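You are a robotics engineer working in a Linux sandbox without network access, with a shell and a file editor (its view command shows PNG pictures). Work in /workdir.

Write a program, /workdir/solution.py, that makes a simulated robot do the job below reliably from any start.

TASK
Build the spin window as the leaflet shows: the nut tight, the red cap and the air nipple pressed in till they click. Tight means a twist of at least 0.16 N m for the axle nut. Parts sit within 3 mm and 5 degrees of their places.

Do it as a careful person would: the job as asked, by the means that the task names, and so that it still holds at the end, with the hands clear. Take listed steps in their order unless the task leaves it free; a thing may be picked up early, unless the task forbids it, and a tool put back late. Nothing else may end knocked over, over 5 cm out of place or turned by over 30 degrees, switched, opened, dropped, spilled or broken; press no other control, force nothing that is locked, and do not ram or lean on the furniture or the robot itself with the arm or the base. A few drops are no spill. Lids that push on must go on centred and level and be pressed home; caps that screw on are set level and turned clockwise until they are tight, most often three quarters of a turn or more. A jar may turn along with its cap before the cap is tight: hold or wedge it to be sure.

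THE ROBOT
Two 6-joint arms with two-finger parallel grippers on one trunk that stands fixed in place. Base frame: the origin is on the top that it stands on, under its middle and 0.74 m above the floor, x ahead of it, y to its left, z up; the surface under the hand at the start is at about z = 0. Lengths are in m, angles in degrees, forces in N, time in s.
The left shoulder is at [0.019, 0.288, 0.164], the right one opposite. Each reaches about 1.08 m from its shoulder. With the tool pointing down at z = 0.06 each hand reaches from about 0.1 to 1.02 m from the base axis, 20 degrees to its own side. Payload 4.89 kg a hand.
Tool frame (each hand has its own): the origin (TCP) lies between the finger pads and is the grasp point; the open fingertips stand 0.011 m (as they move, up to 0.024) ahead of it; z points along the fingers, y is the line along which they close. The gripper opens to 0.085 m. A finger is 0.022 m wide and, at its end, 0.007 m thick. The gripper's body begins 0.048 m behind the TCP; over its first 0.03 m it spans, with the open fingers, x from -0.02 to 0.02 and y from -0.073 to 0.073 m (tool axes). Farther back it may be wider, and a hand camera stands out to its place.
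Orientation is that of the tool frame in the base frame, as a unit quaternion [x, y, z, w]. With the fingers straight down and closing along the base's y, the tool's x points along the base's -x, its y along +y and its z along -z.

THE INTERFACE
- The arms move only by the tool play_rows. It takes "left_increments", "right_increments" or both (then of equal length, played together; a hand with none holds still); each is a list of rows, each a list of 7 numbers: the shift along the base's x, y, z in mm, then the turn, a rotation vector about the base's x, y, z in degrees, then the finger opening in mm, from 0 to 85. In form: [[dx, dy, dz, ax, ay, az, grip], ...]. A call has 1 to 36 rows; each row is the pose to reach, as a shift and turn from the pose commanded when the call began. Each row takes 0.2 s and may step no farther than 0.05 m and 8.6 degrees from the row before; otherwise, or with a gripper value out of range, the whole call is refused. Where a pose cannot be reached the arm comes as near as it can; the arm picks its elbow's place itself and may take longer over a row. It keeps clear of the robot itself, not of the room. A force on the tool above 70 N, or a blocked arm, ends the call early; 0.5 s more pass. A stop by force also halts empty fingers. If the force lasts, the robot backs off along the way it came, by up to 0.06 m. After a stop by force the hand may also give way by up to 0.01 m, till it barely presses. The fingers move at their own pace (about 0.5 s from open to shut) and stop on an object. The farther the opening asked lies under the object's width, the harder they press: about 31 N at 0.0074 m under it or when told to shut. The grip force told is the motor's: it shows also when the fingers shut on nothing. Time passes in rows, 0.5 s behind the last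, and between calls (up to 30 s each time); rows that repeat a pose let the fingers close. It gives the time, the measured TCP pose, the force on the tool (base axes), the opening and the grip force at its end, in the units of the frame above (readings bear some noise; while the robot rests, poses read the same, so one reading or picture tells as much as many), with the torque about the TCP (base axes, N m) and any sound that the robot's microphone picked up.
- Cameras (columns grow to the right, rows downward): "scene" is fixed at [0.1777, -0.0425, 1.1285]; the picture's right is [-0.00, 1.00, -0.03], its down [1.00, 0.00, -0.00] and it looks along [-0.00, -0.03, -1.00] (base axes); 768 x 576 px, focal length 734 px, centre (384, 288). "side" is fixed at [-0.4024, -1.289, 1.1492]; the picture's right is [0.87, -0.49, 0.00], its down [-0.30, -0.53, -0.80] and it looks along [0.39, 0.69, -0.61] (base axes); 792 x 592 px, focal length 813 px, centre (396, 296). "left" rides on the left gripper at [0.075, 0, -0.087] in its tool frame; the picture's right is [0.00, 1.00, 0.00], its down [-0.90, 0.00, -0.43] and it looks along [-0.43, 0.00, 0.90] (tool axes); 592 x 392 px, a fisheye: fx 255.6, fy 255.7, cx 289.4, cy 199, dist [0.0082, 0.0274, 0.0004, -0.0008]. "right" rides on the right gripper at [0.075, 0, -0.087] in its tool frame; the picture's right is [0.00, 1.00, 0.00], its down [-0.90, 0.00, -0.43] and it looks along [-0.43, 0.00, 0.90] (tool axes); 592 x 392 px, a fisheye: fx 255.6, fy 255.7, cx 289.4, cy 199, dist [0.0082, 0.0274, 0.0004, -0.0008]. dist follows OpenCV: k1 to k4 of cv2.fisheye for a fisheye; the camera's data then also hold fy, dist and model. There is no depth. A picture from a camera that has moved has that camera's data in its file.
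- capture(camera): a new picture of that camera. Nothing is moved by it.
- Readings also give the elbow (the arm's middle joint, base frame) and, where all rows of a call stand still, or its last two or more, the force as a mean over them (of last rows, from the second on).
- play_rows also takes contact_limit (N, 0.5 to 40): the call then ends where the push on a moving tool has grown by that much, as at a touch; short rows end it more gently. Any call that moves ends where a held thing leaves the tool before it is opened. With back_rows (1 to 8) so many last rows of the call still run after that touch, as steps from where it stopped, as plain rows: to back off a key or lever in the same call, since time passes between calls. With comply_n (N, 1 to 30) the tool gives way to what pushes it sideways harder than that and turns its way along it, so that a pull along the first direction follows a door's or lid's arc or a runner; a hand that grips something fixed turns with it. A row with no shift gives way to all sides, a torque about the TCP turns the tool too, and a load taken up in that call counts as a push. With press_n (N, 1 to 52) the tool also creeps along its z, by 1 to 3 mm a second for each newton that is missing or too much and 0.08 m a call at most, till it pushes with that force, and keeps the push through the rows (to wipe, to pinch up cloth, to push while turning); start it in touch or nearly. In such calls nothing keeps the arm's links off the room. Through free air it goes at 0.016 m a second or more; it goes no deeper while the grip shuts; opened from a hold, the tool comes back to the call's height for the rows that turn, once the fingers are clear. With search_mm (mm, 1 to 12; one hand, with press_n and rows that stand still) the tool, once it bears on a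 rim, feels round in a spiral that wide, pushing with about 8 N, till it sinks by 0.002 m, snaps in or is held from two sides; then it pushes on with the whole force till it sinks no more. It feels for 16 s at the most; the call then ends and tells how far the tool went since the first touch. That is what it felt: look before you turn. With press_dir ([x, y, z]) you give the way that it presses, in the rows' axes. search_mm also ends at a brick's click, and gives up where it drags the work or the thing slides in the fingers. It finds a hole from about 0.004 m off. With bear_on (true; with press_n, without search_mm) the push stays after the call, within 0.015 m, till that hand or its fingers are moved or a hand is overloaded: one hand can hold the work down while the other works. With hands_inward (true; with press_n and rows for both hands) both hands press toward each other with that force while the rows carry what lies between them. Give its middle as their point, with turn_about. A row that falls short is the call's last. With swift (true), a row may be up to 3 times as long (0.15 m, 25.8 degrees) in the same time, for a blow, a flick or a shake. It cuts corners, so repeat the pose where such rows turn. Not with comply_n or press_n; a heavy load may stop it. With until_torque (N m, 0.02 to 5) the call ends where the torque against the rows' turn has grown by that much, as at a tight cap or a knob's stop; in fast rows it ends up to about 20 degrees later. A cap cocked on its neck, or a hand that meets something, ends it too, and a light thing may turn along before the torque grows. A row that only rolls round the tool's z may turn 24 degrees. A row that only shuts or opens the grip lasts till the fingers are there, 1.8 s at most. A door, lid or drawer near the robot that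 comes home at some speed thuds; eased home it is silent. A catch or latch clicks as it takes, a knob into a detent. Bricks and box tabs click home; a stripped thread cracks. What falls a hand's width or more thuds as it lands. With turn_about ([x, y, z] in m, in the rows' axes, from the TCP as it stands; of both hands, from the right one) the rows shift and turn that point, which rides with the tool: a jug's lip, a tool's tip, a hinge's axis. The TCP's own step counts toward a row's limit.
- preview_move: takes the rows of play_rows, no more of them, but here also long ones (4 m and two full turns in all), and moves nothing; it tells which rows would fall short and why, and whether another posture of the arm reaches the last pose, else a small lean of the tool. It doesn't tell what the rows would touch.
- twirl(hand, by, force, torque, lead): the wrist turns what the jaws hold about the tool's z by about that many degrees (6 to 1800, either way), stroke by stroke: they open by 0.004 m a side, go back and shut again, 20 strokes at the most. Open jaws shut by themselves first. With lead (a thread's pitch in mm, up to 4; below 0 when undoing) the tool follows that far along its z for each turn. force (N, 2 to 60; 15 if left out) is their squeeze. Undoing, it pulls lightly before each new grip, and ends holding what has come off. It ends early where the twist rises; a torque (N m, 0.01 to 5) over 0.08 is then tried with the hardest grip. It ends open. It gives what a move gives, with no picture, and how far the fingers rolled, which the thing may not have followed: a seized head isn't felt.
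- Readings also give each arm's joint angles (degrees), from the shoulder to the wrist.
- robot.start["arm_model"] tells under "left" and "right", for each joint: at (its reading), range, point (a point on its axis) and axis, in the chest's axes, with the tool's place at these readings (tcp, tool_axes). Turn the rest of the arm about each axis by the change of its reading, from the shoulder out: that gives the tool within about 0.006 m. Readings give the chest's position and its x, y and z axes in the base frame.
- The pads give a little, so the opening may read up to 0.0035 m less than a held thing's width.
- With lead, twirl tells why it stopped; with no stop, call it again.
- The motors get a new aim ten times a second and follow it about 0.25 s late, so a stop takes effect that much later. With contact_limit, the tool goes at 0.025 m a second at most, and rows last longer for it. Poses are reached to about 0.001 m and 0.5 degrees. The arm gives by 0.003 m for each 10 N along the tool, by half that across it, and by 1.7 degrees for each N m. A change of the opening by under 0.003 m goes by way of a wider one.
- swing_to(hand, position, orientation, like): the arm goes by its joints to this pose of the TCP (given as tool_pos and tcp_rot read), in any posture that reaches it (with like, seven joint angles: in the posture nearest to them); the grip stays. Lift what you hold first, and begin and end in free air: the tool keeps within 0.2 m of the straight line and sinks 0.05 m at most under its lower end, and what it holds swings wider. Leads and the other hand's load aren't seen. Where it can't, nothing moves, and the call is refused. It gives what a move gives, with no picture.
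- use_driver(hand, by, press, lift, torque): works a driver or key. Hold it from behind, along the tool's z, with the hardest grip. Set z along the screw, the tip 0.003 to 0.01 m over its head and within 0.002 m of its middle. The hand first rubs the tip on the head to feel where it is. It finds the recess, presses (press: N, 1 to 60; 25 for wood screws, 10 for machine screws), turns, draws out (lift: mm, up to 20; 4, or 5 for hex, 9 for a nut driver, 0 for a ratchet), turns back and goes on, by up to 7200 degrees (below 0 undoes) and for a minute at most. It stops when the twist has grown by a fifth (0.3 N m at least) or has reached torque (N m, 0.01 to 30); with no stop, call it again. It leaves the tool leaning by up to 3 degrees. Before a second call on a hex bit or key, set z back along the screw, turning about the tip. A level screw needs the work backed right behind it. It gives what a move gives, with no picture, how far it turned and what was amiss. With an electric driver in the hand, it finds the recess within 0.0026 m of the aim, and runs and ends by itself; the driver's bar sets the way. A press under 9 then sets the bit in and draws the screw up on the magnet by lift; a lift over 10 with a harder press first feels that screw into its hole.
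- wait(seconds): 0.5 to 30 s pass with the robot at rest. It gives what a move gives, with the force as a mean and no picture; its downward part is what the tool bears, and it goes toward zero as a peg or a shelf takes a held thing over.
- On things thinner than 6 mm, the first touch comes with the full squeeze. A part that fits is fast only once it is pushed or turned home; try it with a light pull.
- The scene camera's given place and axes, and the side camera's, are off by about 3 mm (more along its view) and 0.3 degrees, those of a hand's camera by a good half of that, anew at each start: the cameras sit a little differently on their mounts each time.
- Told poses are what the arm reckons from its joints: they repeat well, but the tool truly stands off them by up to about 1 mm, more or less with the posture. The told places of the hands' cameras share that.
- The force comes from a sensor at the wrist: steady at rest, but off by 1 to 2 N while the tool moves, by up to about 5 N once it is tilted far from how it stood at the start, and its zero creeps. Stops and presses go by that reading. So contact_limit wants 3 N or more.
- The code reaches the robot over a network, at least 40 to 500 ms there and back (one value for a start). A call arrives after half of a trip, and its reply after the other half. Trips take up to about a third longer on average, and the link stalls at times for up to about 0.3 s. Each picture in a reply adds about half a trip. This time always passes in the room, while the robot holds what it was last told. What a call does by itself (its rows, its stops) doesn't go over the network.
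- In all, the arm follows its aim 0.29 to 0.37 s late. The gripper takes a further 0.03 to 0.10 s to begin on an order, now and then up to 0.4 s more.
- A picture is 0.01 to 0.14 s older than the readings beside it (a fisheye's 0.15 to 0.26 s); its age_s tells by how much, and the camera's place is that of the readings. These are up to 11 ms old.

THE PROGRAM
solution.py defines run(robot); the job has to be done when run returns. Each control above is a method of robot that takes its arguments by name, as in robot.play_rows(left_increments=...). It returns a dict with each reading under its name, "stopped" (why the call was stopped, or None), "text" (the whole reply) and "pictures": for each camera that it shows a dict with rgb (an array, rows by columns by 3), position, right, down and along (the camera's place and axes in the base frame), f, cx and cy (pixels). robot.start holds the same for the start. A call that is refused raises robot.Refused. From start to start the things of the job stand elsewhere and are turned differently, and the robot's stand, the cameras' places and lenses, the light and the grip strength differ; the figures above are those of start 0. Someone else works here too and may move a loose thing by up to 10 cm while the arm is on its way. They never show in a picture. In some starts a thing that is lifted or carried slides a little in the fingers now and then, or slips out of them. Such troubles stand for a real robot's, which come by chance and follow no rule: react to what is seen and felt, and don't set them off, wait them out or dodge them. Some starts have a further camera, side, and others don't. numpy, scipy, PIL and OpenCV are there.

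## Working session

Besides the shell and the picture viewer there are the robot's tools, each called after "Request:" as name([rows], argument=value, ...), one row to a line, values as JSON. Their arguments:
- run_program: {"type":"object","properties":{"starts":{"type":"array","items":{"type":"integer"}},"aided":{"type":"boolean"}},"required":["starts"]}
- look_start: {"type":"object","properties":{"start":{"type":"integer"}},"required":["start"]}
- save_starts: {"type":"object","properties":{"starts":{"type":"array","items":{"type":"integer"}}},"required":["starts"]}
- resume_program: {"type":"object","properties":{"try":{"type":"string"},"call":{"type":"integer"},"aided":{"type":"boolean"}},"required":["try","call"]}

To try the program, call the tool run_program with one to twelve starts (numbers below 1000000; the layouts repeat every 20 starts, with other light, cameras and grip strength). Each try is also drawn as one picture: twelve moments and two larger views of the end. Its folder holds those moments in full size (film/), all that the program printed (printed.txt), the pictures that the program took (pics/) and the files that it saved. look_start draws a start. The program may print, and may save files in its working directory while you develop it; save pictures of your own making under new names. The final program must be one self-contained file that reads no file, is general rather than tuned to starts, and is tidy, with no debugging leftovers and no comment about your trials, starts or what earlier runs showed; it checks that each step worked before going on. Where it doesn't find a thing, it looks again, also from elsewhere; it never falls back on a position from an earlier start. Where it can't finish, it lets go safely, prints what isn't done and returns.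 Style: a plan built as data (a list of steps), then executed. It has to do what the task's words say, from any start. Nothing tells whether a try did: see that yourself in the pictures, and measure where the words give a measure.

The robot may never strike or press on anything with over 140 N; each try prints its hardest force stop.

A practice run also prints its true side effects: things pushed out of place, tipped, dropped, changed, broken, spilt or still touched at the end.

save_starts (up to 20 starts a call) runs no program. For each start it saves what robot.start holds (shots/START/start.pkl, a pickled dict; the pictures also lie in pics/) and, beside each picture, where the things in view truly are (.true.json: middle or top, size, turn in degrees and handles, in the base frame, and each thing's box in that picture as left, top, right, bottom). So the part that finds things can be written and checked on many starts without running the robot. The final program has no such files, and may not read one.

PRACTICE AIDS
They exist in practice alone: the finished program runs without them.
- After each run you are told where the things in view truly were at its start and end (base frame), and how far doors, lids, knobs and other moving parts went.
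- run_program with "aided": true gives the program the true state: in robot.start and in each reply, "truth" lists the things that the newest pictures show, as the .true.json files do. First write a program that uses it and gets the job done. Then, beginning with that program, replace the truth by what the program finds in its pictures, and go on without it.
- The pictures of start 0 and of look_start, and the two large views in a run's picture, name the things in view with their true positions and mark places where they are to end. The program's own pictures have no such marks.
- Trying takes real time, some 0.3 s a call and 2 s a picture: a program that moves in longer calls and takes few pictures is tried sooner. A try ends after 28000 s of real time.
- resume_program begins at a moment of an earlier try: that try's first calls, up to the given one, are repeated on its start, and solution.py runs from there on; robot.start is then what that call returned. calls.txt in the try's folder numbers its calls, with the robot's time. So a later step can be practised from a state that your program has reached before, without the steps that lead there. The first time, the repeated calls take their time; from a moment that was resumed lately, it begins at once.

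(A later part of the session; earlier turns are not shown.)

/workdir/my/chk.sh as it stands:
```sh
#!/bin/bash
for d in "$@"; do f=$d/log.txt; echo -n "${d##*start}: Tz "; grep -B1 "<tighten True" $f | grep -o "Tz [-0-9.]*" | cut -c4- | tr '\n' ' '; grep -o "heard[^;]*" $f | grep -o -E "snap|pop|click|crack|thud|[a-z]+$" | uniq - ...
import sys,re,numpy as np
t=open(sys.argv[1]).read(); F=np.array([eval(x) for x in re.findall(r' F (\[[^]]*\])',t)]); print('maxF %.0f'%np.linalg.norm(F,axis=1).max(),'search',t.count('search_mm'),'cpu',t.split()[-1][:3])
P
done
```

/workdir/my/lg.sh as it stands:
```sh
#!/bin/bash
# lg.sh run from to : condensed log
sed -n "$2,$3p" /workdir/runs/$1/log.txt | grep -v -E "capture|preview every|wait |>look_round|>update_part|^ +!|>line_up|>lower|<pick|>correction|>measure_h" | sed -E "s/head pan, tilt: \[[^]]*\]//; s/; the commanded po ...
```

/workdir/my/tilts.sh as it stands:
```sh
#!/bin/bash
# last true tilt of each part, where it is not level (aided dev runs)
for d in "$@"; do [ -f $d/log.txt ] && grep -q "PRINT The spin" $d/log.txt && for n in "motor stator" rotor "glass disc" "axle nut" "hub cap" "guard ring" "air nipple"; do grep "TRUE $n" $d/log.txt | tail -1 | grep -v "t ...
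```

```bash
cd /workdir; cat src/g_build.py src/h_plan.py src/d_motion.py
```

```text
# ---------------------------------------------------------------- fitting the parts

PITCH = 0.0015
TIGHT = 0.25
STROKE = 300


class Builder(Picker):
    """Adds the ways to fit a part, and the check that it sits."""

    def __init__(self, robot, plan):
        super().__init__(robot)
        self.plan = plan

    @property
    def steps_left(self):
        return self.plan[len(self.fixtures):]

    def seating_pose(self, step, yaw):
        """The tool's pose at which the held part is on its seat."""
        axes = turn(UP * yaw) @ DOWN
        axes = turn(swing(axes @ self.held.axis, UP)) @ axes
        return Pose(self.housing.pose.to_base(step.seat) - axes @ self.held.foot, axes)

    def over_seat(self, step, height, yaw=None):
        """The tool's pose at which the held part hangs over its seat, its foot at this height."""
        return self.seating_pose(step, self.tool.yaw if yaw is None else yaw).shifted(UP * (height - step.seat[2]))

    def off_line(self, step, part):
        """How far the part's edges are from being centred and level over the seat."""
        aside = level_distance(part.foot, self.housing.pose.to_base(step.seat))
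        return aside + length(part.axis - UP) * part.shape.radius

    def carry(self, step):
        """Carries the part to over its seat, clear of the work."""
        clear = skyline(self.work, self.housing.foot[None], 0.1)[0] + 0.014

        def cost(yaw):
            points = self.seating_pose(step, yaw).to_base(hand_points(step.grip.width + SLACK))
            hits = (points[:, 2] < skyline(self.things, points, 0.004)).sum()
            return 5 * hits + abs(wrap(yaw - 45 * INWARD[self.hand])) / 20 + abs(wrap(yaw - self.tool.yaw)) / 25

        for yaw in sorted(np.arange(-180.0, 180, 15), key=cost):
            poses = [self.over_seat(step, clear, yaw), self.seating_pose(step, yaw)]
            way = self.way_to(poses, poses[0].place[2])
            if way:
                return self.arms.move(self.hand, *way, step=0.03)
        raise Setback(f"the hand cannot reach the seat of the {step.shape.name}")

    def correction(self, step):
        """Looks at the part and the work; gives how far the part is off its line."""
        view = self.look()
        self.check_hold()
        self.measure_held(view)
        self.measure_housing(view, [self.carried])
        return self.off_line(step, self.carried)

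    def line_up(self, step):
        """Brings the part to just over the mouth of its seat."""
        for _ in range(3):
            self.carry(step)
            if self.correction(step) > 0.006:
                continue
            self.arms.move(self.hand, self.over_seat(step, self.carried.foot[2] - 0.005))
            touched = self.arms.feel(self.hand, self.over_seat(step, step.mouth + 0.007), step=0.005)
            if not touched and self.correction(step) < 0.003:
                return self.arms.feel(self.hand, self.over_seat(step, step.mouth + 0.002))
        raise Setback(f"the {step.shape.name} could not be lined up")

    def lower(self, step):
        """Lowers the part as far as it goes by itself; feels for the way in where it catches."""
        self.line_up(step)
        self.arms.feel(self.hand, self.over_seat(step, step.stop - MM))
        for width in (2.5, 4.0):
            if not step.is_reached(self.carried) and self.holds():
                self.arms.press(self.hand, 8, search_mm=width)
            if not step.is_reached(self.carried):
                self.arms.feel(self.hand, self.tool.shifted(UP * (step.stop - MM - self.carried.foot[2])))
        self.check_hold()
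        if not step.is_reached(self.carried):
            raise Setback(f"the {step.shape.name} did not go in")

    def is_placed(self, step, part):
        """Whether the part is in its place, but for being fastened."""
        return self.off_line(step, part) < 0.005 and step.is_reached(part)

    def place(self, step):
        """Gets the part into its place, with the hand that suits best, unless it is there already."""
        for hand in self.ranked_hands(step.grip):
            self.use(hand)
            self.arms.grip(hand, OPEN)
            views = self.look_round(self.part.middle)
            self.update_part(views)
            if self.is_placed(step, self.part) and (step.fasten or self.sits(step, self.part)):
                return None
            snagged = step.snags and level_distance(self.part.middle, self.housing.foot) < 0.05
            if step.snags and self.grasp and not snagged:
                self.check_last_part()
            if self.pick(step.grip, views):
                if snagged or not self.can_stand_up(step.lean):
                    raise Setback(f"the {step.shape.name} has to be put down and taken anew")
                self.lower(step)
                return self.release()
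        raise Setback(f"no hand can reach the {step.shape.name}")

    def go_over_seat(self, step, height):
        seat = at_height(self.housing.pose.to_base(step.seat), height)
        yaws = [self.tool.yaw, 45 * INWARD[self.hand], 90 * INWARD[self.hand]]
        near = level_distance(self.tool.place, seat) < 0.07 and self.tool.place[2] > height - 0.03
        if near and self.arms.can_follow(self.hand, [Pose.down(seat, yaws[0])]):
            self.arms.move(self.hand, Pose.down(seat, yaws[0]))
        elif not any(self.go(Pose.down(seat, yaw)) for yaw in yaws):
            raise Setback(f"the hand cannot reach the seat of the {step.shape.name}")

    def grip_nut(self, step, height, roll, squeeze):
        """Takes the nut anew, with the tool on the axle's line and the wrist wound back."""
        arms, hand = self.arms, self.hand
        arms.grip(hand, step.grip.width + SLACK)
        self.held = None
        if self.measure_housing(self.look(), riding(self.housing, [step.fixture])) > 0.005:
            raise Setback("the housing has moved")
        nut = Thing.resting(step.shape, self.housing.foot, UP, height)
        grasp = exact_grasp(nut, step.grip, arms.pan(hand, Pose.down(nut.foot, 0)) + roll)
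        arms.wind(hand, grasp.pose)
        self.shut_on(nut, grasp, squeeze)
        self.check_hold()

    def tighten(self):
        """Turns on in small steps; tells whether the twist has reached what counts as tight."""
        for _ in range(12):
            self.arms.play(self.hand, [self.arms.row(self.hand, vector=-angle * UP) for angle in (1.5, 3, 3)])
            if self.arms.twist(self.hand) > TIGHT:
                return True
        return False

    def screw_tight(self, step):
        """Runs the nut down stroke by stroke till it bears, and tightens it."""
        self.go_over_seat(step, TRAVEL_HEIGHT)
        height = step.stop
        for _ in range(14):
            self.grip_nut(step, height, STROKE / 2, 0.005)
            height = max(step.seat[2], height - PITCH * STROKE / 360)
            if self.arms.screw(self.hand, STROKE, 0.12):
                self.grip_nut(step, height, 0, 0.012)
                if self.tighten():
                    return self.release()
        raise Setback("the nut did not get tight")

    def press_home(self, step):
        """Presses on the part with shut fingers, harder each time, till it clicks in or proves not to be there."""
        if self.arms.heard_snap():
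            return
        top = step.seat[2] + step.shape.height + fingertip(0)
        self.go_over_seat(step, top + 0.025)
        self.arms.grip(self.hand, 0)
        self.arms.feel(self.hand, Pose(at_height(self.tool.place, top - MM), self.tool.axes), step=0.003)
        for force in (7, 10, 14, 19, 25):
            if self.arms.heard_snap() or self.tool.place[2] < top - 0.005:
                break
            self.arms.press(self.hand, force)
        self.arms.move(self.hand, self.tool.raised(top + 0.03), step=0.015)
        if not self.arms.heard_snap():
            raise Setback(f"the {step.shape.name} did not click in")

    def sits(self, step, part):
        return length(part.foot - self.housing.pose.to_base(step.seat)) < 0.0025 and part.tilt < 5

    def check_seat(self, step):
        """Looks whether the part sits on its seat."""
        self.go_over_seat(step, max(self.tool.place[2], 0.11))
        self.arms.grip(self.hand, OPEN)
        view = self.look()
        self.measure_housing(view, riding(self.housing, [step.fixture]))
        wanted = riding(self.housing, [step.fixture])[0]
        part = fitted(wanted, [view], (0.3, 0.3, 3, 3, 3, 0.1), self.work)
        self.dev_seat(wanted, part, view, self.work)  # dev
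        if not (is_shown(part, [view], self.work, 0.7) and self.sits(step, part)):
            raise Setback(f"the {step.shape.name} is not seen on its seat")

    def check_last_part(self):
        """Looks whether the part that was fitted last still sits; if not, its step is the next one again."""
        self.fixtures.pop()
        try:
            self.check_seat(self.steps_left[0])
        except Setback as setback:
            self.loose.append(self.part)
            raise Relapse(setback) from None
        self.fixtures.append(self.steps_left[0].fixture)

    def let_go(self):
        """Frees the hand without dropping anything."""
        if self.held and self.holds() and not self.is_placed(self.steps_left[0], self.carried):
            self.put_down()
        elif self.held:
            self.release()

    def attempt(self, step):
        self.let_go()
        self.place(step)
        if step.fasten:
            step.fasten(self, step)
        self.check_seat(step)

    def do(self, step):
        """Carries out a step of the plan; after a setback it looks how things stand and goes on from there."""
        self.seat, self.grasp, self.mirages, self.foiled = step.seat, None, [], []
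        self.arms.sounds, self.arms.dead_ends = [], []
        self.part = next((part for part in self.loose if part.shape is step.shape), None)
        self.part = self.part or persist(partial(self.search, step.shape), 3)
        self.loose = [part for part in self.loose if part is not self.part]
        persist(partial(self.attempt, step), 16)
        self.fixtures.append(step.fixture)

    def build(self):
        while self.steps_left:
            self.do(self.steps_left[0])

    def withdraw(self):
        """Lets go of what the hand may still hold, and lifts it clear."""
        self.let_go()
        self.arms.move(self.hand, self.arms.within_reach(self.hand, self.tool.raised(TRAVEL_HEIGHT)))
        self.arms.grip(self.hand, OPEN)
        self.go(self.arms.circling(self.hand, 0), SWEEP_HEIGHT)


# ---------------------------------------------------------------- the plan

@dataclass
class Step:
    """One part and how it is fitted. Places and heights are those of its foot, in the housing's frame.

    seat: where it ends; mouth: where its fit begins; stop: how far down the fingers take it;
    fasten: what gets it home from there, if its weight does not; lean: how far the hand may lean at it;
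    snags: whether, lifted off the work again, it can draw the part before it out.
    """
    shape: Turned
    grip: Grip
    seat: tuple
    mouth: float
    stop: float
    fasten: Callable = None
    lean: float = 25
    snags: bool = False

    @property
    def fixture(self):
        return Thing(self.shape, ORIGIN.shifted(self.seat))

    def is_reached(self, part):
        return part.foot[2] < self.stop + 0.0025


PLAN = [
    Step(STATOR, Grip(0.045, 0.005), seat=(0, 0, 0.012), mouth=0.028, stop=0.012),
    Step(BEARING, Grip(0.028, 0.001), seat=(0, 0, 0.028), mouth=0.056, stop=0.028),
    Step(SPACER, Grip(0.018, 0.002), seat=(0, 0, 0.036), mouth=0.056, stop=0.036),
    Step(BEARING, Grip(0.028, 0.001), seat=(0, 0, 0.048), mouth=0.056, stop=0.048),
    Step(ROTOR, Grip(0.042, 0.028, upturned=Grip(0.055, 0.002)), seat=(0, 0, 0.013), mouth=0.039, stop=0.013,
         snags=True),
    Step(DISC, Grip(0.044, 0.0075), seat=(0, 0, 0.0587), mouth=0.068, stop=0.0587),
    Step(NUT, Grip(0.0295, 0.021), seat=(0, 0, 0.056), mouth=0.072, stop=0.064, fasten=Builder.screw_tight),
    Step(CAP, Grip(0.036, 0.003), seat=(0, 0, 0.077), mouth=0.088, stop=0.0775, fasten=Builder.press_home),
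    Step(RING, Grip(0.0128, 0.016, aside=0.0606), seat=(0, 0, 0.042), mouth=0.056, stop=0.0515),
    Step(NIPPLE, Grip(0.0145, 0.013), seat=(0.094, 0, 0.020), mouth=0.034, stop=0.025, fasten=Builder.press_home,
         lean=70),
]


def run(robot):
    builder = Builder(robot, PLAN)
    try:
        persist(partial(builder.survey, [step.shape for step in PLAN]), 2)
        persist(builder.build, 3, Relapse)
    except Failure as failure:
        print(f"Stopping, as {failure}.")
    try:
        persist(builder.withdraw, 3)
    except Failure as failure:
        print(f"The hand may not be clear, as {failure}.")
    missing = ", ".join(step.shape.name for step in builder.steps_left)
    print(f"Not fitted: {missing}." if missing else "The spin window is built.")

# ---------------------------------------------------------------- moving the arms

class Arms:
    """Moves the two arms. Keeps their newest readings, the sounds heard and the poses that they failed to reach."""

    def __init__(self, robot):
        self.robot = robot
        self.reading = robot.wait(seconds=0.5)
        self.sounds = []
        self.dead_ends = []
        chest = np.array(self.reading["chest position"])
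        model = robot.start["arm_model"]
        self.base = {hand: at_height(chest + model[hand]["point"][0], 0) for hand in HANDS}
        self.opening = {hand: min(self.gap(hand), OPEN) for hand in HANDS}

    def pose(self, hand):
        axes = Rotation.from_quat(self.reading[f"{hand}_tcp_rot"]).as_matrix()
        return Pose(np.array(self.reading[f"{hand}_tool_pos"]), axes)

    def gap(self, hand):
        return self.reading[f"{hand}_finger_gap"]

    def twist(self, hand):
        return self.reading[f"{hand}_wrist_torque"][2]

    def wrist_offset(self, hand, pose):
        return at_height(pose.backed(WRIST_BEHIND_TOOL).place, 0) - self.base[hand]

    def pan(self, hand, pose):
        """The direction in which the arm points when the tool has this pose."""
        offset = self.wrist_offset(hand, pose)
        aside = np.degrees(np.arcsin(min(1.0, WRIST_BESIDE_ARM / length(offset))))
        return wrap(bearing(offset) - INWARD[hand] * aside)

    def roll(self, hand, pose):
        """How far the last joint is turned from its middle at this pose."""
        return wrap(pose.yaw - self.pan(hand, pose))

    def numbers(self, hand, pose):
        """Place, lean and a yaw that follows the joints, so that poses can be blended."""
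        return np.r_[pose.place, pose.lean[:2], self.pan(hand, pose) + self.roll(hand, pose)]

    def within_reach(self, hand, pose):
        """The pose moved, if need be, to where it is neither too near the arm's foot nor too far off."""
        offset = self.wrist_offset(hand, pose)
        height = pose.backed(WRIST_BEHIND_TOOL).place[2] - WRIST_BEHIND_TOOL
        nearest = np.interp(height, [-0.05, 0.02, 0.06], [0.32, 0.26, 0.225])
        farthest = np.interp(height, [0.03, 0.15, 0.3], [0.905, 0.88, 0.81])
        return pose.shifted(unit(offset) * np.clip(length(offset), nearest, farthest) - offset)

    def wrist_joints(self, hand, pose):
        """The places of the three joints between the forearm and the hand."""
        across = heading(self.pan(hand, pose) + 90)
        last = pose.backed(WRIST_BEHIND_TOOL).place
        middle = last + WRIST_LINK * unit(np.cross(across, pose.axes[:, 2]))
        return np.array([last, middle, middle - WRIST_BESIDE_ARM * INWARD[hand] * across])

    def in_range(self, hand, pose):
        """A quick test of reach; the robot's own preview has the last word."""
        behind_pole = pose.place[0] < 0.11 and pose.place[1] * INWARD[hand] > 0
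        failed = any(length(pose.place - end.place) < 0.02 and abs(pose.axes - end.axes).max() < 0.3
                     for end in self.dead_ends)
        return (not behind_pole and not failed and length(self.within_reach(hand, pose).place - pose.place) < MM
                and abs(self.roll(hand, pose)) < 160 and self.wrist_joints(hand, pose)[:, 2].min() > 0.11)

    def in_free_air(self, hand, pose):
        """The pose moved, if need be, so that the hand can turn clear of the pole and the feet of the arms."""
        pose = pose.shifted([max(0.0, min(0.14, 0.3 - abs(pose.place[1])) - pose.place[0]), 0, 0])
        for arm, room in ((OTHER[hand], 0.23), (hand, 0.26)):
            offset = self.wrist_offset(arm, pose)
            pose = pose.shifted(unit(offset) * max(0.0, room - length(offset)))
        return self.within_reach(hand, pose)

    def rows(self, hand, poses, step):
        """Rows that lead through the poses, easing in and out."""
        start = self.pose(hand)
        keys = np.array([self.numbers(hand, pose) for pose in [start, *poses]])
        legs = np.diff(keys, axis=0)
        effort = np.maximum(length(legs[:, :3]) / step, (length(legs[:, 3:5]) + abs(legs[:, 5])) / 8)
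        effort = np.r_[0, np.cumsum(effort + 1e-9)]
        paces = np.ones(int(np.ceil(effort[-1])))
        if len(paces) > 1:
            paces = np.r_[0.5, paces[1:], 0.5]
        rows, before = [], np.zeros(3)
        for share in np.cumsum(paces) / paces.sum():
            pose = Pose.of(np.array([np.interp(share * effort[-1], effort, key) for key in keys.T]))
            vector = Rotation.from_matrix(pose.axes @ start.axes.T).as_rotvec(degrees=True)
            before = min(vector, vector - 360 * unit(vector), key=lambda way: length(way - before))
            rows.append(self.row(hand, pose.place - start.place, before))
        return rows

    def row(self, hand, shift=(0, 0, 0), vector=(0, 0, 0)):
        return [float(value) for value in (*np.divide(shift, MM), *vector, self.opening[hand] / MM)]

    def note(self, reply):
        self.reading = reply
        self.sounds += [line for line in reply["text"].splitlines() if line.startswith("heard")]
        return reply

    def heard_snap(self):
        """Whether a catch was heard to take, and not to let go again."""
        catches = re.findall("snap|click|pop", " ".join(self.sounds))
        return bool(catches) and catches[-1] != "pop"

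    def play(self, hand, rows, **options):
        """Plays rows; gives the reason if the call was stopped."""
        return self.note(self.robot.play_rows(**{f"{hand}_increments": rows}, **options))["stopped"]

    def rest(self, seconds=0.5):
        self.note(self.robot.wait(seconds=seconds))

    def grip(self, hand, opening):
        opening = float(np.clip(opening, 0, OPEN))
        if opening != self.opening[hand]:
            self.opening[hand] = opening
            self.play(hand, [self.row(hand)] * 2)

    def follow(self, hand, poses, step=0.045, **options):
        """Moves through the poses, in as many calls as it takes; gives the reason of a stop."""
        rows = np.array(self.rows(hand, poses, step))
        while len(rows):
            now, rows = rows[:36], rows[36:]
            stopped = self.play(hand, now.tolist(), **options)
            if stopped:
                return stopped
            for row in rows:
                row[:3] -= now[-1, :3]
                row[3:6] = Rotation.from_matrix(turn(row[3:6]) @ turn(-now[-1, 3:6])).as_rotvec(degrees=True)
        return None

    def move(self, hand, *poses, step=0.045):
        """Moves through free air, and checks that the tool got there."""
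        stopped = self.follow(hand, poses, step)
        if not stopped and 0.004 < length(self.pose(hand).place - poses[-1].place) < 0.03:
            stopped = self.follow(hand, poses[-1:], step)
        if stopped and "left the tool" in stopped:
            raise Setback("the part slipped out of the fingers")
        if stopped or length(self.pose(hand).place - poses[-1].place) > 0.004:
            self.dead_ends.append(poses[-1])
            raise Setback(f"the {hand} arm did not arrive ({stopped or 'it fell short'})")

    def feel(self, hand, pose, force=4.0, step=0.004):
        """Moves slowly to the pose; tells whether something was touched on the way."""
        return bool(self.follow(hand, [pose], step, contact_limit=force))

    def press(self, hand, force, **options):
        """Pushes straight down with the force for a moment."""
        self.play(hand, [self.row(hand)] * 8, press_n=force, press_dir=[0, 0, -1], **options)

    def wind(self, hand, pose):
        """Rolls an upright tool quickly to the pose's yaw, and then goes the rest of the way."""
        angle = self.roll(hand, pose) - self.roll(hand, self.pose(hand))
        axis = -self.pose(hand).axes[:, 2]
        shares = np.linspace(0, 1, int(abs(angle) / 22) + 2)[1:]
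        self.play(hand, [self.row(hand, vector=share * angle * axis) for share in shares], swift=True)
        self.move(hand, pose)

    def screw(self, hand, angle, torque):
        """Turns clockwise with a light push; tells whether the torque was reached on the way."""
        rows = [self.row(hand, vector=-turned * UP) for turned in range(20, angle + 1, 20)]
        return bool(self.play(hand, rows, press_n=3, until_torque=torque))

    def route(self, hand, start, goal, height):
        """Up to the height, across through free air, and down."""
        ends = [self.within_reach(hand, pose.raised(height)) for pose in (start, goal)]
        across = np.linspace(*(self.numbers(hand, pose) for pose in ends), 9)[1:-1]
        return [ends[0], *(self.in_free_air(hand, Pose.of(numbers)) for numbers in across), ends[1], goal]

    def can_follow(self, hand, poses):
        """Asks the robot whether the arm gets through these poses without meeting itself."""
        rows = self.rows(hand, poses, 0.03)
        picks = np.unique(np.linspace(0, len(rows) - 1, 36).round().astype(int))
        try:
            reply = self.robot.preview_move(**{f"{hand}_increments": [rows[k] for k in picks]})
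        except self.robot.Refused:
            return False
        return "fall short" not in reply["text"]

    def circling(self, hand, angle, radius=0.36):
        """A pose on the circle round the arm's foot; the angle counts away from the other arm."""
        place = self.base[hand] + radius * heading(-INWARD[hand] * angle) + 0.27 * UP
        return Pose.down(place, INWARD[hand] * (20 - angle))

    def is_parked(self, hand):
        return abs(self.pan(hand, self.pose(hand))) > 100

    def park(self, hand):
        """Swings the arm round to the back, which leaves the whole bench to the other one."""
        if not self.is_parked(hand):
            arc = [self.circling(hand, angle) for angle in range(0, 121, 20)]
            way = self.route(hand, self.pose(hand), arc[0], 0.16)
            self.move(hand, *way, *arc[1:], self.circling(hand, 148, 0.52))

    def unpark(self, hand):
        if self.is_parked(hand):
            self.move(hand, *(self.circling(hand, angle) for angle in range(120, -1, -20)))

    def take_turn(self, hand):
        self.park(OTHER[hand])
        self.unpark(hand)

    def stand_back(self):
        """Draws both hands up and back from where they start, over the leaflet's top."""
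        for hand in HANDS:
            if not self.is_parked(hand):
                self.move(hand, self.pose(hand).raised(0.3), self.circling(hand, 0))
```

```bash
cd /workdir; my/chk.sh runs/026_*; my/tilts.sh runs/026_*; cat runs/026_start201/printed.txt | tail -30; cat runs/026_start214/printed.txt | tail
```

```text
200: Tz 0.28 1snap 1thud 1snap 1sides 0 maxF 14 search 2 cpu 189
201: Tz 0.26 1snap 1thud 0 maxF 14 search 1 cpu 514
202: Tz 0.28 1thud 2snap 1touch 0 maxF 15 search 3 cpu 478
203: Tz 0.28 1snap 1thud 1snap 1sides 0 maxF 14 search 2 cpu 347
204: Tz 0.26 1thud 1snap 1thud 1snap 1touch 0 maxF 5 search 1 cpu 298
205: Tz 0.29 1snap 1thud 1snap 1touch 0 maxF 14 search 1 cpu 292
208: Tz 0.29 1snap 1touch 1thud 1snap 1touch 0 maxF 5 search 1 cpu 316
212: Tz 0.26 2snap 0 maxF 9 search 0 cpu 347
214: Tz 0 maxF 3 search 0 cpu 708
215: Tz 0.31 1snap 1thud 1snap 1touch hardest press of base, trunk or arm so far: 75 N 1 maxF 14 search 2 cpu 297
217: Tz 0.27 1thud 2snap 1sides 1pop 1snap 0 maxF 14 search 2 cpu 258
219: Tz 0.26 1thud 2snap 1touch 0 maxF 14 search 1 cpu 241
Stopping, as the hand cannot reach the seat of the air nipple.
Not fitted: air nipple.
Stopping, as the motor stator was not found.
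Not fitted: motor stator, ball bearing, bearing spacer, ball bearing, rotor, glass disc, axle nut, hub cap, guard ring, air nipple.
```

```bash
cd /workdir; cat my/at.sh; my/at.sh 026_start215 "hardest press" 30 6 1 260; cat runs/026_start215/printed.txt | tail -20
```

```text
#!/bin/bash
# at.sh run pattern before after [nth] [width]
n=$(grep -n -E "$2" /workdir/runs/$1/log.txt | sed -n "${5:-1}p" | cut -d: -f1)
/workdir/my/lg.sh $1 $((n-$3)) $((n+$4)) 400 | sed -E "s/t=[0-9.]+ play //; s/\{'contact_limit': 4.0\}/CL/; s/stopped in row/STOP/; s/\((left|right) hand\)//; s/([0-9])\.[0-9]+([],])/\1\2/g; s/, /,/g" | cut -c1-${6:-150}
 >check_seat ball bearing
 >go_over_seat ball bearing 0.1400
 #383 l 5x[43,-131,0,0,-0,0,85] -> [272,14,139] F [0,0,0] g 85.1 0.1
 <measure_housing 0.0010 window housing foot [273.15 13.04 0. ] tilt 0.0 m 0.85
 SEAT ball bearing [ 0.21 -0.16 -0] tilt 0.7 m 0.85 col 0.44
 >pick 
 #387 l 2x[0,0,0,0,0,0,58] -> [272,14,139] F [0,0,0] g 58.3 0.0
 #388 l 33x[-5,145,-43,-37,-50,-202,58] -> [266,159,97] F [0,0,1] g 58.3 0.1
 SEEN 4 rotor foot [223.31 127.16 0] tilt 0.0 m 0.18 c 0.65 | [200.4 110.54 26] tilt 87.6 m 0.65 c 0.73
 <update_part rotor foot [200.4 110.54 26] tilt 87.6 m 0.65
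 >take 
 #391 l 1x[-3,-2,-6,-0,0,-0,58] -> [263,156,90] F [-0,0,1] g 58.3 0.0
 #392 l 16x[-25,-17,-47,0,-0,0,58] CL -> [238,138,42] F [0,0,1] g 58.3 0.0
 #393 l 2x[0,0,0,0,0,0,34] -> [238,138,42] F [0,0,1] g 41.6 31.2
 #394 l 4x[-0,0,25,0,-0,0,34] -> [237,139,68] F [-0,0,-0] g 41.6 31.3
PRINT Trying again,as the rotor has to be put down and taken anew.
 >put_down
 #396 l 36x[-94,-368,91,77,125,146,34] -> [144,-230,159] F [-0,0,-0] g 41.6 31.4
 #397 l 4x[-1,-6,-87,-0,2,2,34] -> [142,-236,72] F [-0,0,-0] g 41.6 31.3
 #398 l 11x[0,0,-28,0,-0,0,34] CL -> [142,-235,63] F [-0,0,-1] g 41.6 31.4 the left forearm leant on something,up to 76 N hardest press of base,trunk or arm so far: 75 N stops so far: 1 STOP 11 : the arm was blocked (forearm on something outside)
 >release
 #399 l 2x[0,0,0,0,0,0,49] -> [142,-235,63] F [-0,-0,0] g 49.9 0.2 hardest press of base,trunk or arm so far: 75 N stops so far: 1
 #400 l 4x[-0,0,57,0,-0,-0,49] -> [142,-235,120] F [0,-0,-0] g 49.9 0.1 hardest press of base,trunk or arm so far: 75 N stops so far: 1
 >place rotor
 #401 l 2x[0,0,0,0,0,0,85] -> [142,-235,120] F [-0,0,-0] g 85.1 0.0 hardest press of base,trunk or arm so far: 75 N stops so far: 1
The spin window is built.
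```

```bash
cd /workdir; grep -n "PRINT" runs/026_start201/log.txt | cut -c1-200; grep -n "PRINT" runs/026_start214/log.txt | cut -c1-200
```

```text
266:PRINT DROPPED ball bearing foot [205.58 -71.59  86.36] tilt 0.3 m 0.00
270:PRINT Trying again, as the ball bearing is not in the fingers.
316:PRINT Trying again, as the ball bearing was found elsewhere.
427:PRINT DROPPED bearing spacer foot [245.99 -51.04  86.25] tilt 0.2 m 0.00
431:PRINT Trying again, as the bearing spacer is not in the fingers.
476:PRINT Trying again, as the bearing spacer was found elsewhere.
518:PRINT Trying again, as the part slipped out of the fingers.
567:PRINT Trying again, as the bearing spacer was found elsewhere.
601:PRINT Trying again, as the bearing spacer has to be put down and taken anew.
795:PRINT DROPPED rotor foot [211.7  -45.97  85.77] tilt 3.2 m 0.00
799:PRINT Trying again, as the rotor is not in the fingers.
840:PRINT Trying again, as the rotor was found elsewhere.
883:PRINT Trying again, as the rotor has to be put down and taken anew.
1268:PRINT DROPPED hub cap foot [ 177.49 -165.1   101.63] tilt 0.3 m 0.00
1272:PRINT Trying again, as the hub cap is not in the fingers.
1474:PRINT DROPPED air nipple foot [146.23  27.54 108.51] tilt 0.1 m 0.00
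1478:PRINT Trying again, as the air nipple is not in the fingers.
1524:PRINT Trying again, as the air nipple was found elsewhere.
1558:PRINT Trying again, as the air nipple is not in the fingers.
1564:PRINT Trying again, as the part slipped out of the fingers.
1603:PRINT Trying again, as the air nipple is not in the fingers.
1654:PRINT Trying again, as the air nipple was found elsewhere.
1691:PRINT Trying again, as the air nipple has to be put down and taken anew.
1744:PRINT Trying again, as the air nipple is not in the fingers.
1794:PRINT Trying again, as the hand cannot reach the seat of the air nipple.
1843:PRINT Trying again, as the hand cannot reach the seat of the air nipple.
1891:PRINT Trying again, as the hand cannot reach the seat of the air nipple.
1939:PRINT Trying again, as the hand cannot reach the seat of the air nipple.
1987:PRINT Trying again, as the hand cannot reach the seat of the air nipple.
2035:PRINT Trying again, as the hand cannot reach the seat of the air nipple.
2083:PRINT Trying again, as the hand cannot reach the seat of the air nipple.
2132:PRINT Stopping, as the hand cannot reach the seat of the air nipple.
2145:PRINT Not fitted: air nipple.
197:PRINT DROPPED motor stator foot [289.76 175.45  86.17] tilt 0.3 m 0.00
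201:PRINT Trying again, as the motor stator is not in the fingers.
445:PRINT Trying again, as the motor stator was found elsewhere.
541:PRINT Trying again, as the motor stator was found elsewhere.
697:PRINT Trying again, as the motor stator was found elsewhere.
777:PRINT Trying again, as the motor stator was found elsewhere.
947:PRINT Trying again, as the motor stator was found elsewhere.
1156:PRINT Trying again, as the motor stator was found elsewhere.
1556:PRINT Stopping, as the motor stator was not found.
1561:PRINT Not fitted: motor stator, ball bearing, bearing spacer, ball bearing, rotor, glass disc, axle nut, hub cap, guard ring, air nipple.
```

```bash
cd /workdir; grep -n "#39[678] " runs/026_start215/log.txt | cut -c1-700; cat src/dev_rec.py src/dev_run.py; ls runs/026_start215; sed -n 396,402p runs/026_start215/calls.txt | cut -c1-300
```

```text
720:  #396 t=744.3 play l 36x[-94.0, -368.8, 91.7, 77.0, 125.4, 146.7, 34.0]  -> [144.2, -230.4, 159.8] F [-0.4, 0.3, -0.4] Tz 0.1 g 41.6 31.4
721:  #397 t=745.9 play l 4x[-1.6, -6.5, -87.2, -0.0, 2.8, 2.4, 34.0]  -> [142.4, -236.6, 72.3] F [-0.2, 0.0, -0.5] Tz 0.06 g 41.6 31.3
722:  #398 t=749.6 play l 11x[0.0, 0.0, -28.5, 0.0, -0.0, 0.0, 34.0] {'contact_limit': 4.0} -> [142.2, -235.7, 63.0] F [-0.3, 0.1, -1.1] Tz 0.07 g 41.6 31.4 the left forearm leant on something, up to 76 N hardest press of base, trunk or arm so far: 75 N stops so far: 1 stopped in row 11 (left hand): the arm was blocked (forearm on something outside)

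# ---- dev: recording proxy
import pickle, time, builtins, traceback
_T0 = time.time()
TRACED = 'survey calibrate search measure_housing look_round update_part pick take release carry correction line_up lower place check_seat do put_down tighten withdraw go_over_seat'.split()
def log(*a):
    with open('log.txt', 'a') as f: builtins.print(*a, file=f)
class Rec:
    def __init__(s, robot):
        s._r = robot; s.Refused = robot.Refused; s.start = dict(robot.start); s.n = 0
        if 'arm_model' not in s.start:
            s.start['arm_model'] = {'left': {'point': [[0.06, 0.42, 0]]}, 'right': {'point': [[0.06, -0.42, 0]]}}
        s.last = None; s.hs = []; s.tag = ''; s.truth = None; s.builder = None; s.seen = {}
    def state(s, h):
        b = s.builder
        if b is None or h not in HANDS: return None
        f = lambda t: None if t is None else (t.shape.name, t.pose.place, t.pose.axes)
        return dict(mount=(b.mounts[h].place, b.mounts[h].axes), held=f(b.held), housing=f(b.housing), fixtures=[f(t) for t in b.fixtures], loose=[f(t) for t in b.loose])
    def __getattr__(s, name):
        def call(**kw):
            s.n += 1
            try: r = getattr(s._r, name)(**kw)
            except s.Refused as e:
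                log(f'  #{s.n} {name} REFUSED {e}'); raise
            if name == 'capture':
                h = kw['camera']; c = r['pictures'][h]; s.truth = r.get('truth')
                d = {k: v for k, v in c.items() if k != 'rgb'}
                d['png'] = cv2.imencode('.png', c['rgb'])[1]
                with open('views.pkl', 'ab') as f: pickle.dump(dict(n=s.n, hand=h, pic=d, reading=s.last, tag=s.tag, truth=r.get('truth'), state=s.state(h)), f)
                log(f'  #{s.n} capture {h}')
                for t in r.get('truth') or []:
                    k = (t['name'], tuple(t['centre']), t.get('tilt'))
                    if k not in s.seen and 'foot_top_z' in t: s.seen[k] = 1; log('      TRUE', t['name'], (np.array(t['centre']) * 1000).round().tolist(), t['foot_top_z'], 'tilt', t['tilt'], 'yaw', t['yaw'])
            elif name == 'preview_move':
                log(f'  #{s.n} preview', r['text'][:60], r['text'].partition('(')[2][:70])
            else:
                s.last = {k: v for k, v in r.items() if k.startswith(('left_', 'right_'))}
                hs = [h for h in HANDS if h + '_increments' in kw or kw.get('hand') == h] or s.hs
                s.hs = hs
                extra = [l.split('; the commanded')[0].replace('the force on the tool changed by as much as was asked', 'touch') for l in r['text'].split('\n') if not l.startswith(('clock', 'left_', 'right_', 'chest', 'left joints', 'right joints'))]
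                opts = {k: v for k, v in kw.items() if not k.endswith('increments') and k != 'seconds'}
                for h in hs:
                    rows = kw.get(h + '_increments')
                    log(f"  #{s.n} t={r['clock']} {name[:4]} {h[0]}", f'{len(rows)}x{np.round(rows[-1], 1).tolist()}' if rows else '', opts or '', '->', (np.array(r[h + '_tool_pos']) * 1000).round(1).tolist(),
                        'F', r[h + '_force'], 'Tz', r[h + '_wrist_torque'][2], 'g', round(r[h + '_finger_gap'] * 1000, 1), r[h + '_finger_force'], *extra)
            return r
        return call

np.set_printoptions(precision=2, suppress=True, linewidth=200)
def desc(t): return f'{t.shape.name} foot {t.foot*1000} tilt {t.tilt:.1f} m {t.match:.2f}' if isinstance(t, Thing) else (t.shape.name if isinstance(t, Step) else (t.name if isinstance(t, Turned) else ('%.4f' % t if isinstance(t, float) else (str(t) if isinstance(t, (bool, np.bool_, str)) else ''))))
def _held(self, part, firm, sunk, loose, view):
    f = lambda t: f'{view.tool.to_own(t.foot)*1000} {np.degrees(view.tool.axes.T @ t.axis)[:2]} m {t.match:.2f}'
    log('    HELD', part.shape.name, 'was', f(part), 'firm', f(firm), 'sunk', f(sunk), 'loose', f(loose), 'col %.2f' % colour_share(firm, [view]))
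def _seat(self, wanted, part, view, screens):
    log('    SEAT', part.shape.name, (part.foot - wanted.foot) * 1000, 'tilt %.1f m %.2f col %.2f' % (part.tilt, part.match, colour_share(part, [view], screens)))
def dev_seen(level, askew, views, screens):
    log('      SEEN', len(views), desc(level), 'c %.2f |' % colour_share(level, views, screens), desc(askew).partition('foot')[2], 'c %.2f' % colour_share(askew, views, screens))
Builder.dev_held = _held; Builder.dev_seat = _seat
_stack = []
def _trace(name):
    f = getattr(Builder, name)
    def g(self, *a, **k):
        _stack.append(name); self.robot.tag = '/'.join(_stack); self.robot.builder = self
        log(' ' * len(_stack) + '>' + name, *map(desc, a))
        try: r = f(self, *a, **k)
        except Exception as e:
            log(' ' * len(_stack) + '!' + name, repr(e)); raise
        finally:
            _stack.pop(); self.robot.tag = '/'.join(_stack)
        d = desc(r[0] if isinstance(r, tuple) else r)
        if d: log(' ' * len(_stack) + ' <' + name, d, desc(self.housing) if name == 'measure_housing' else '')
        if name == 'update_part': log(' ' * len(_stack) + ' <update_part', desc(self.part))
        if name == 'survey': log('\n'.join(map(desc, self.loose)))
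        return r
    setattr(Builder, name, g)
for _n in TRACED:
    if hasattr(Builder, _n): _trace(_n)
def print(*a): builtins.print(*a); log('PRINT', *a)
_run = run
def run(robot):
    robot = Rec(robot)
    try: _run(robot)
    except Exception: log(traceback.format_exc()); builtins.print(traceback.format_exc()[-400:])
    log('real', time.time() - _T0, 'cpu', time.process_time())
calls.txt
film
film.png
log.txt
pics
printed.txt
solution.py
views.pkl
396 744.3 s play_rows
397 745.9 s play_rows
398 749.6 s play_rows
399 751.1 s play_rows
400 752.8 s play_rows
401 754.2 s play_rows
402 754.4 s preview_move
```

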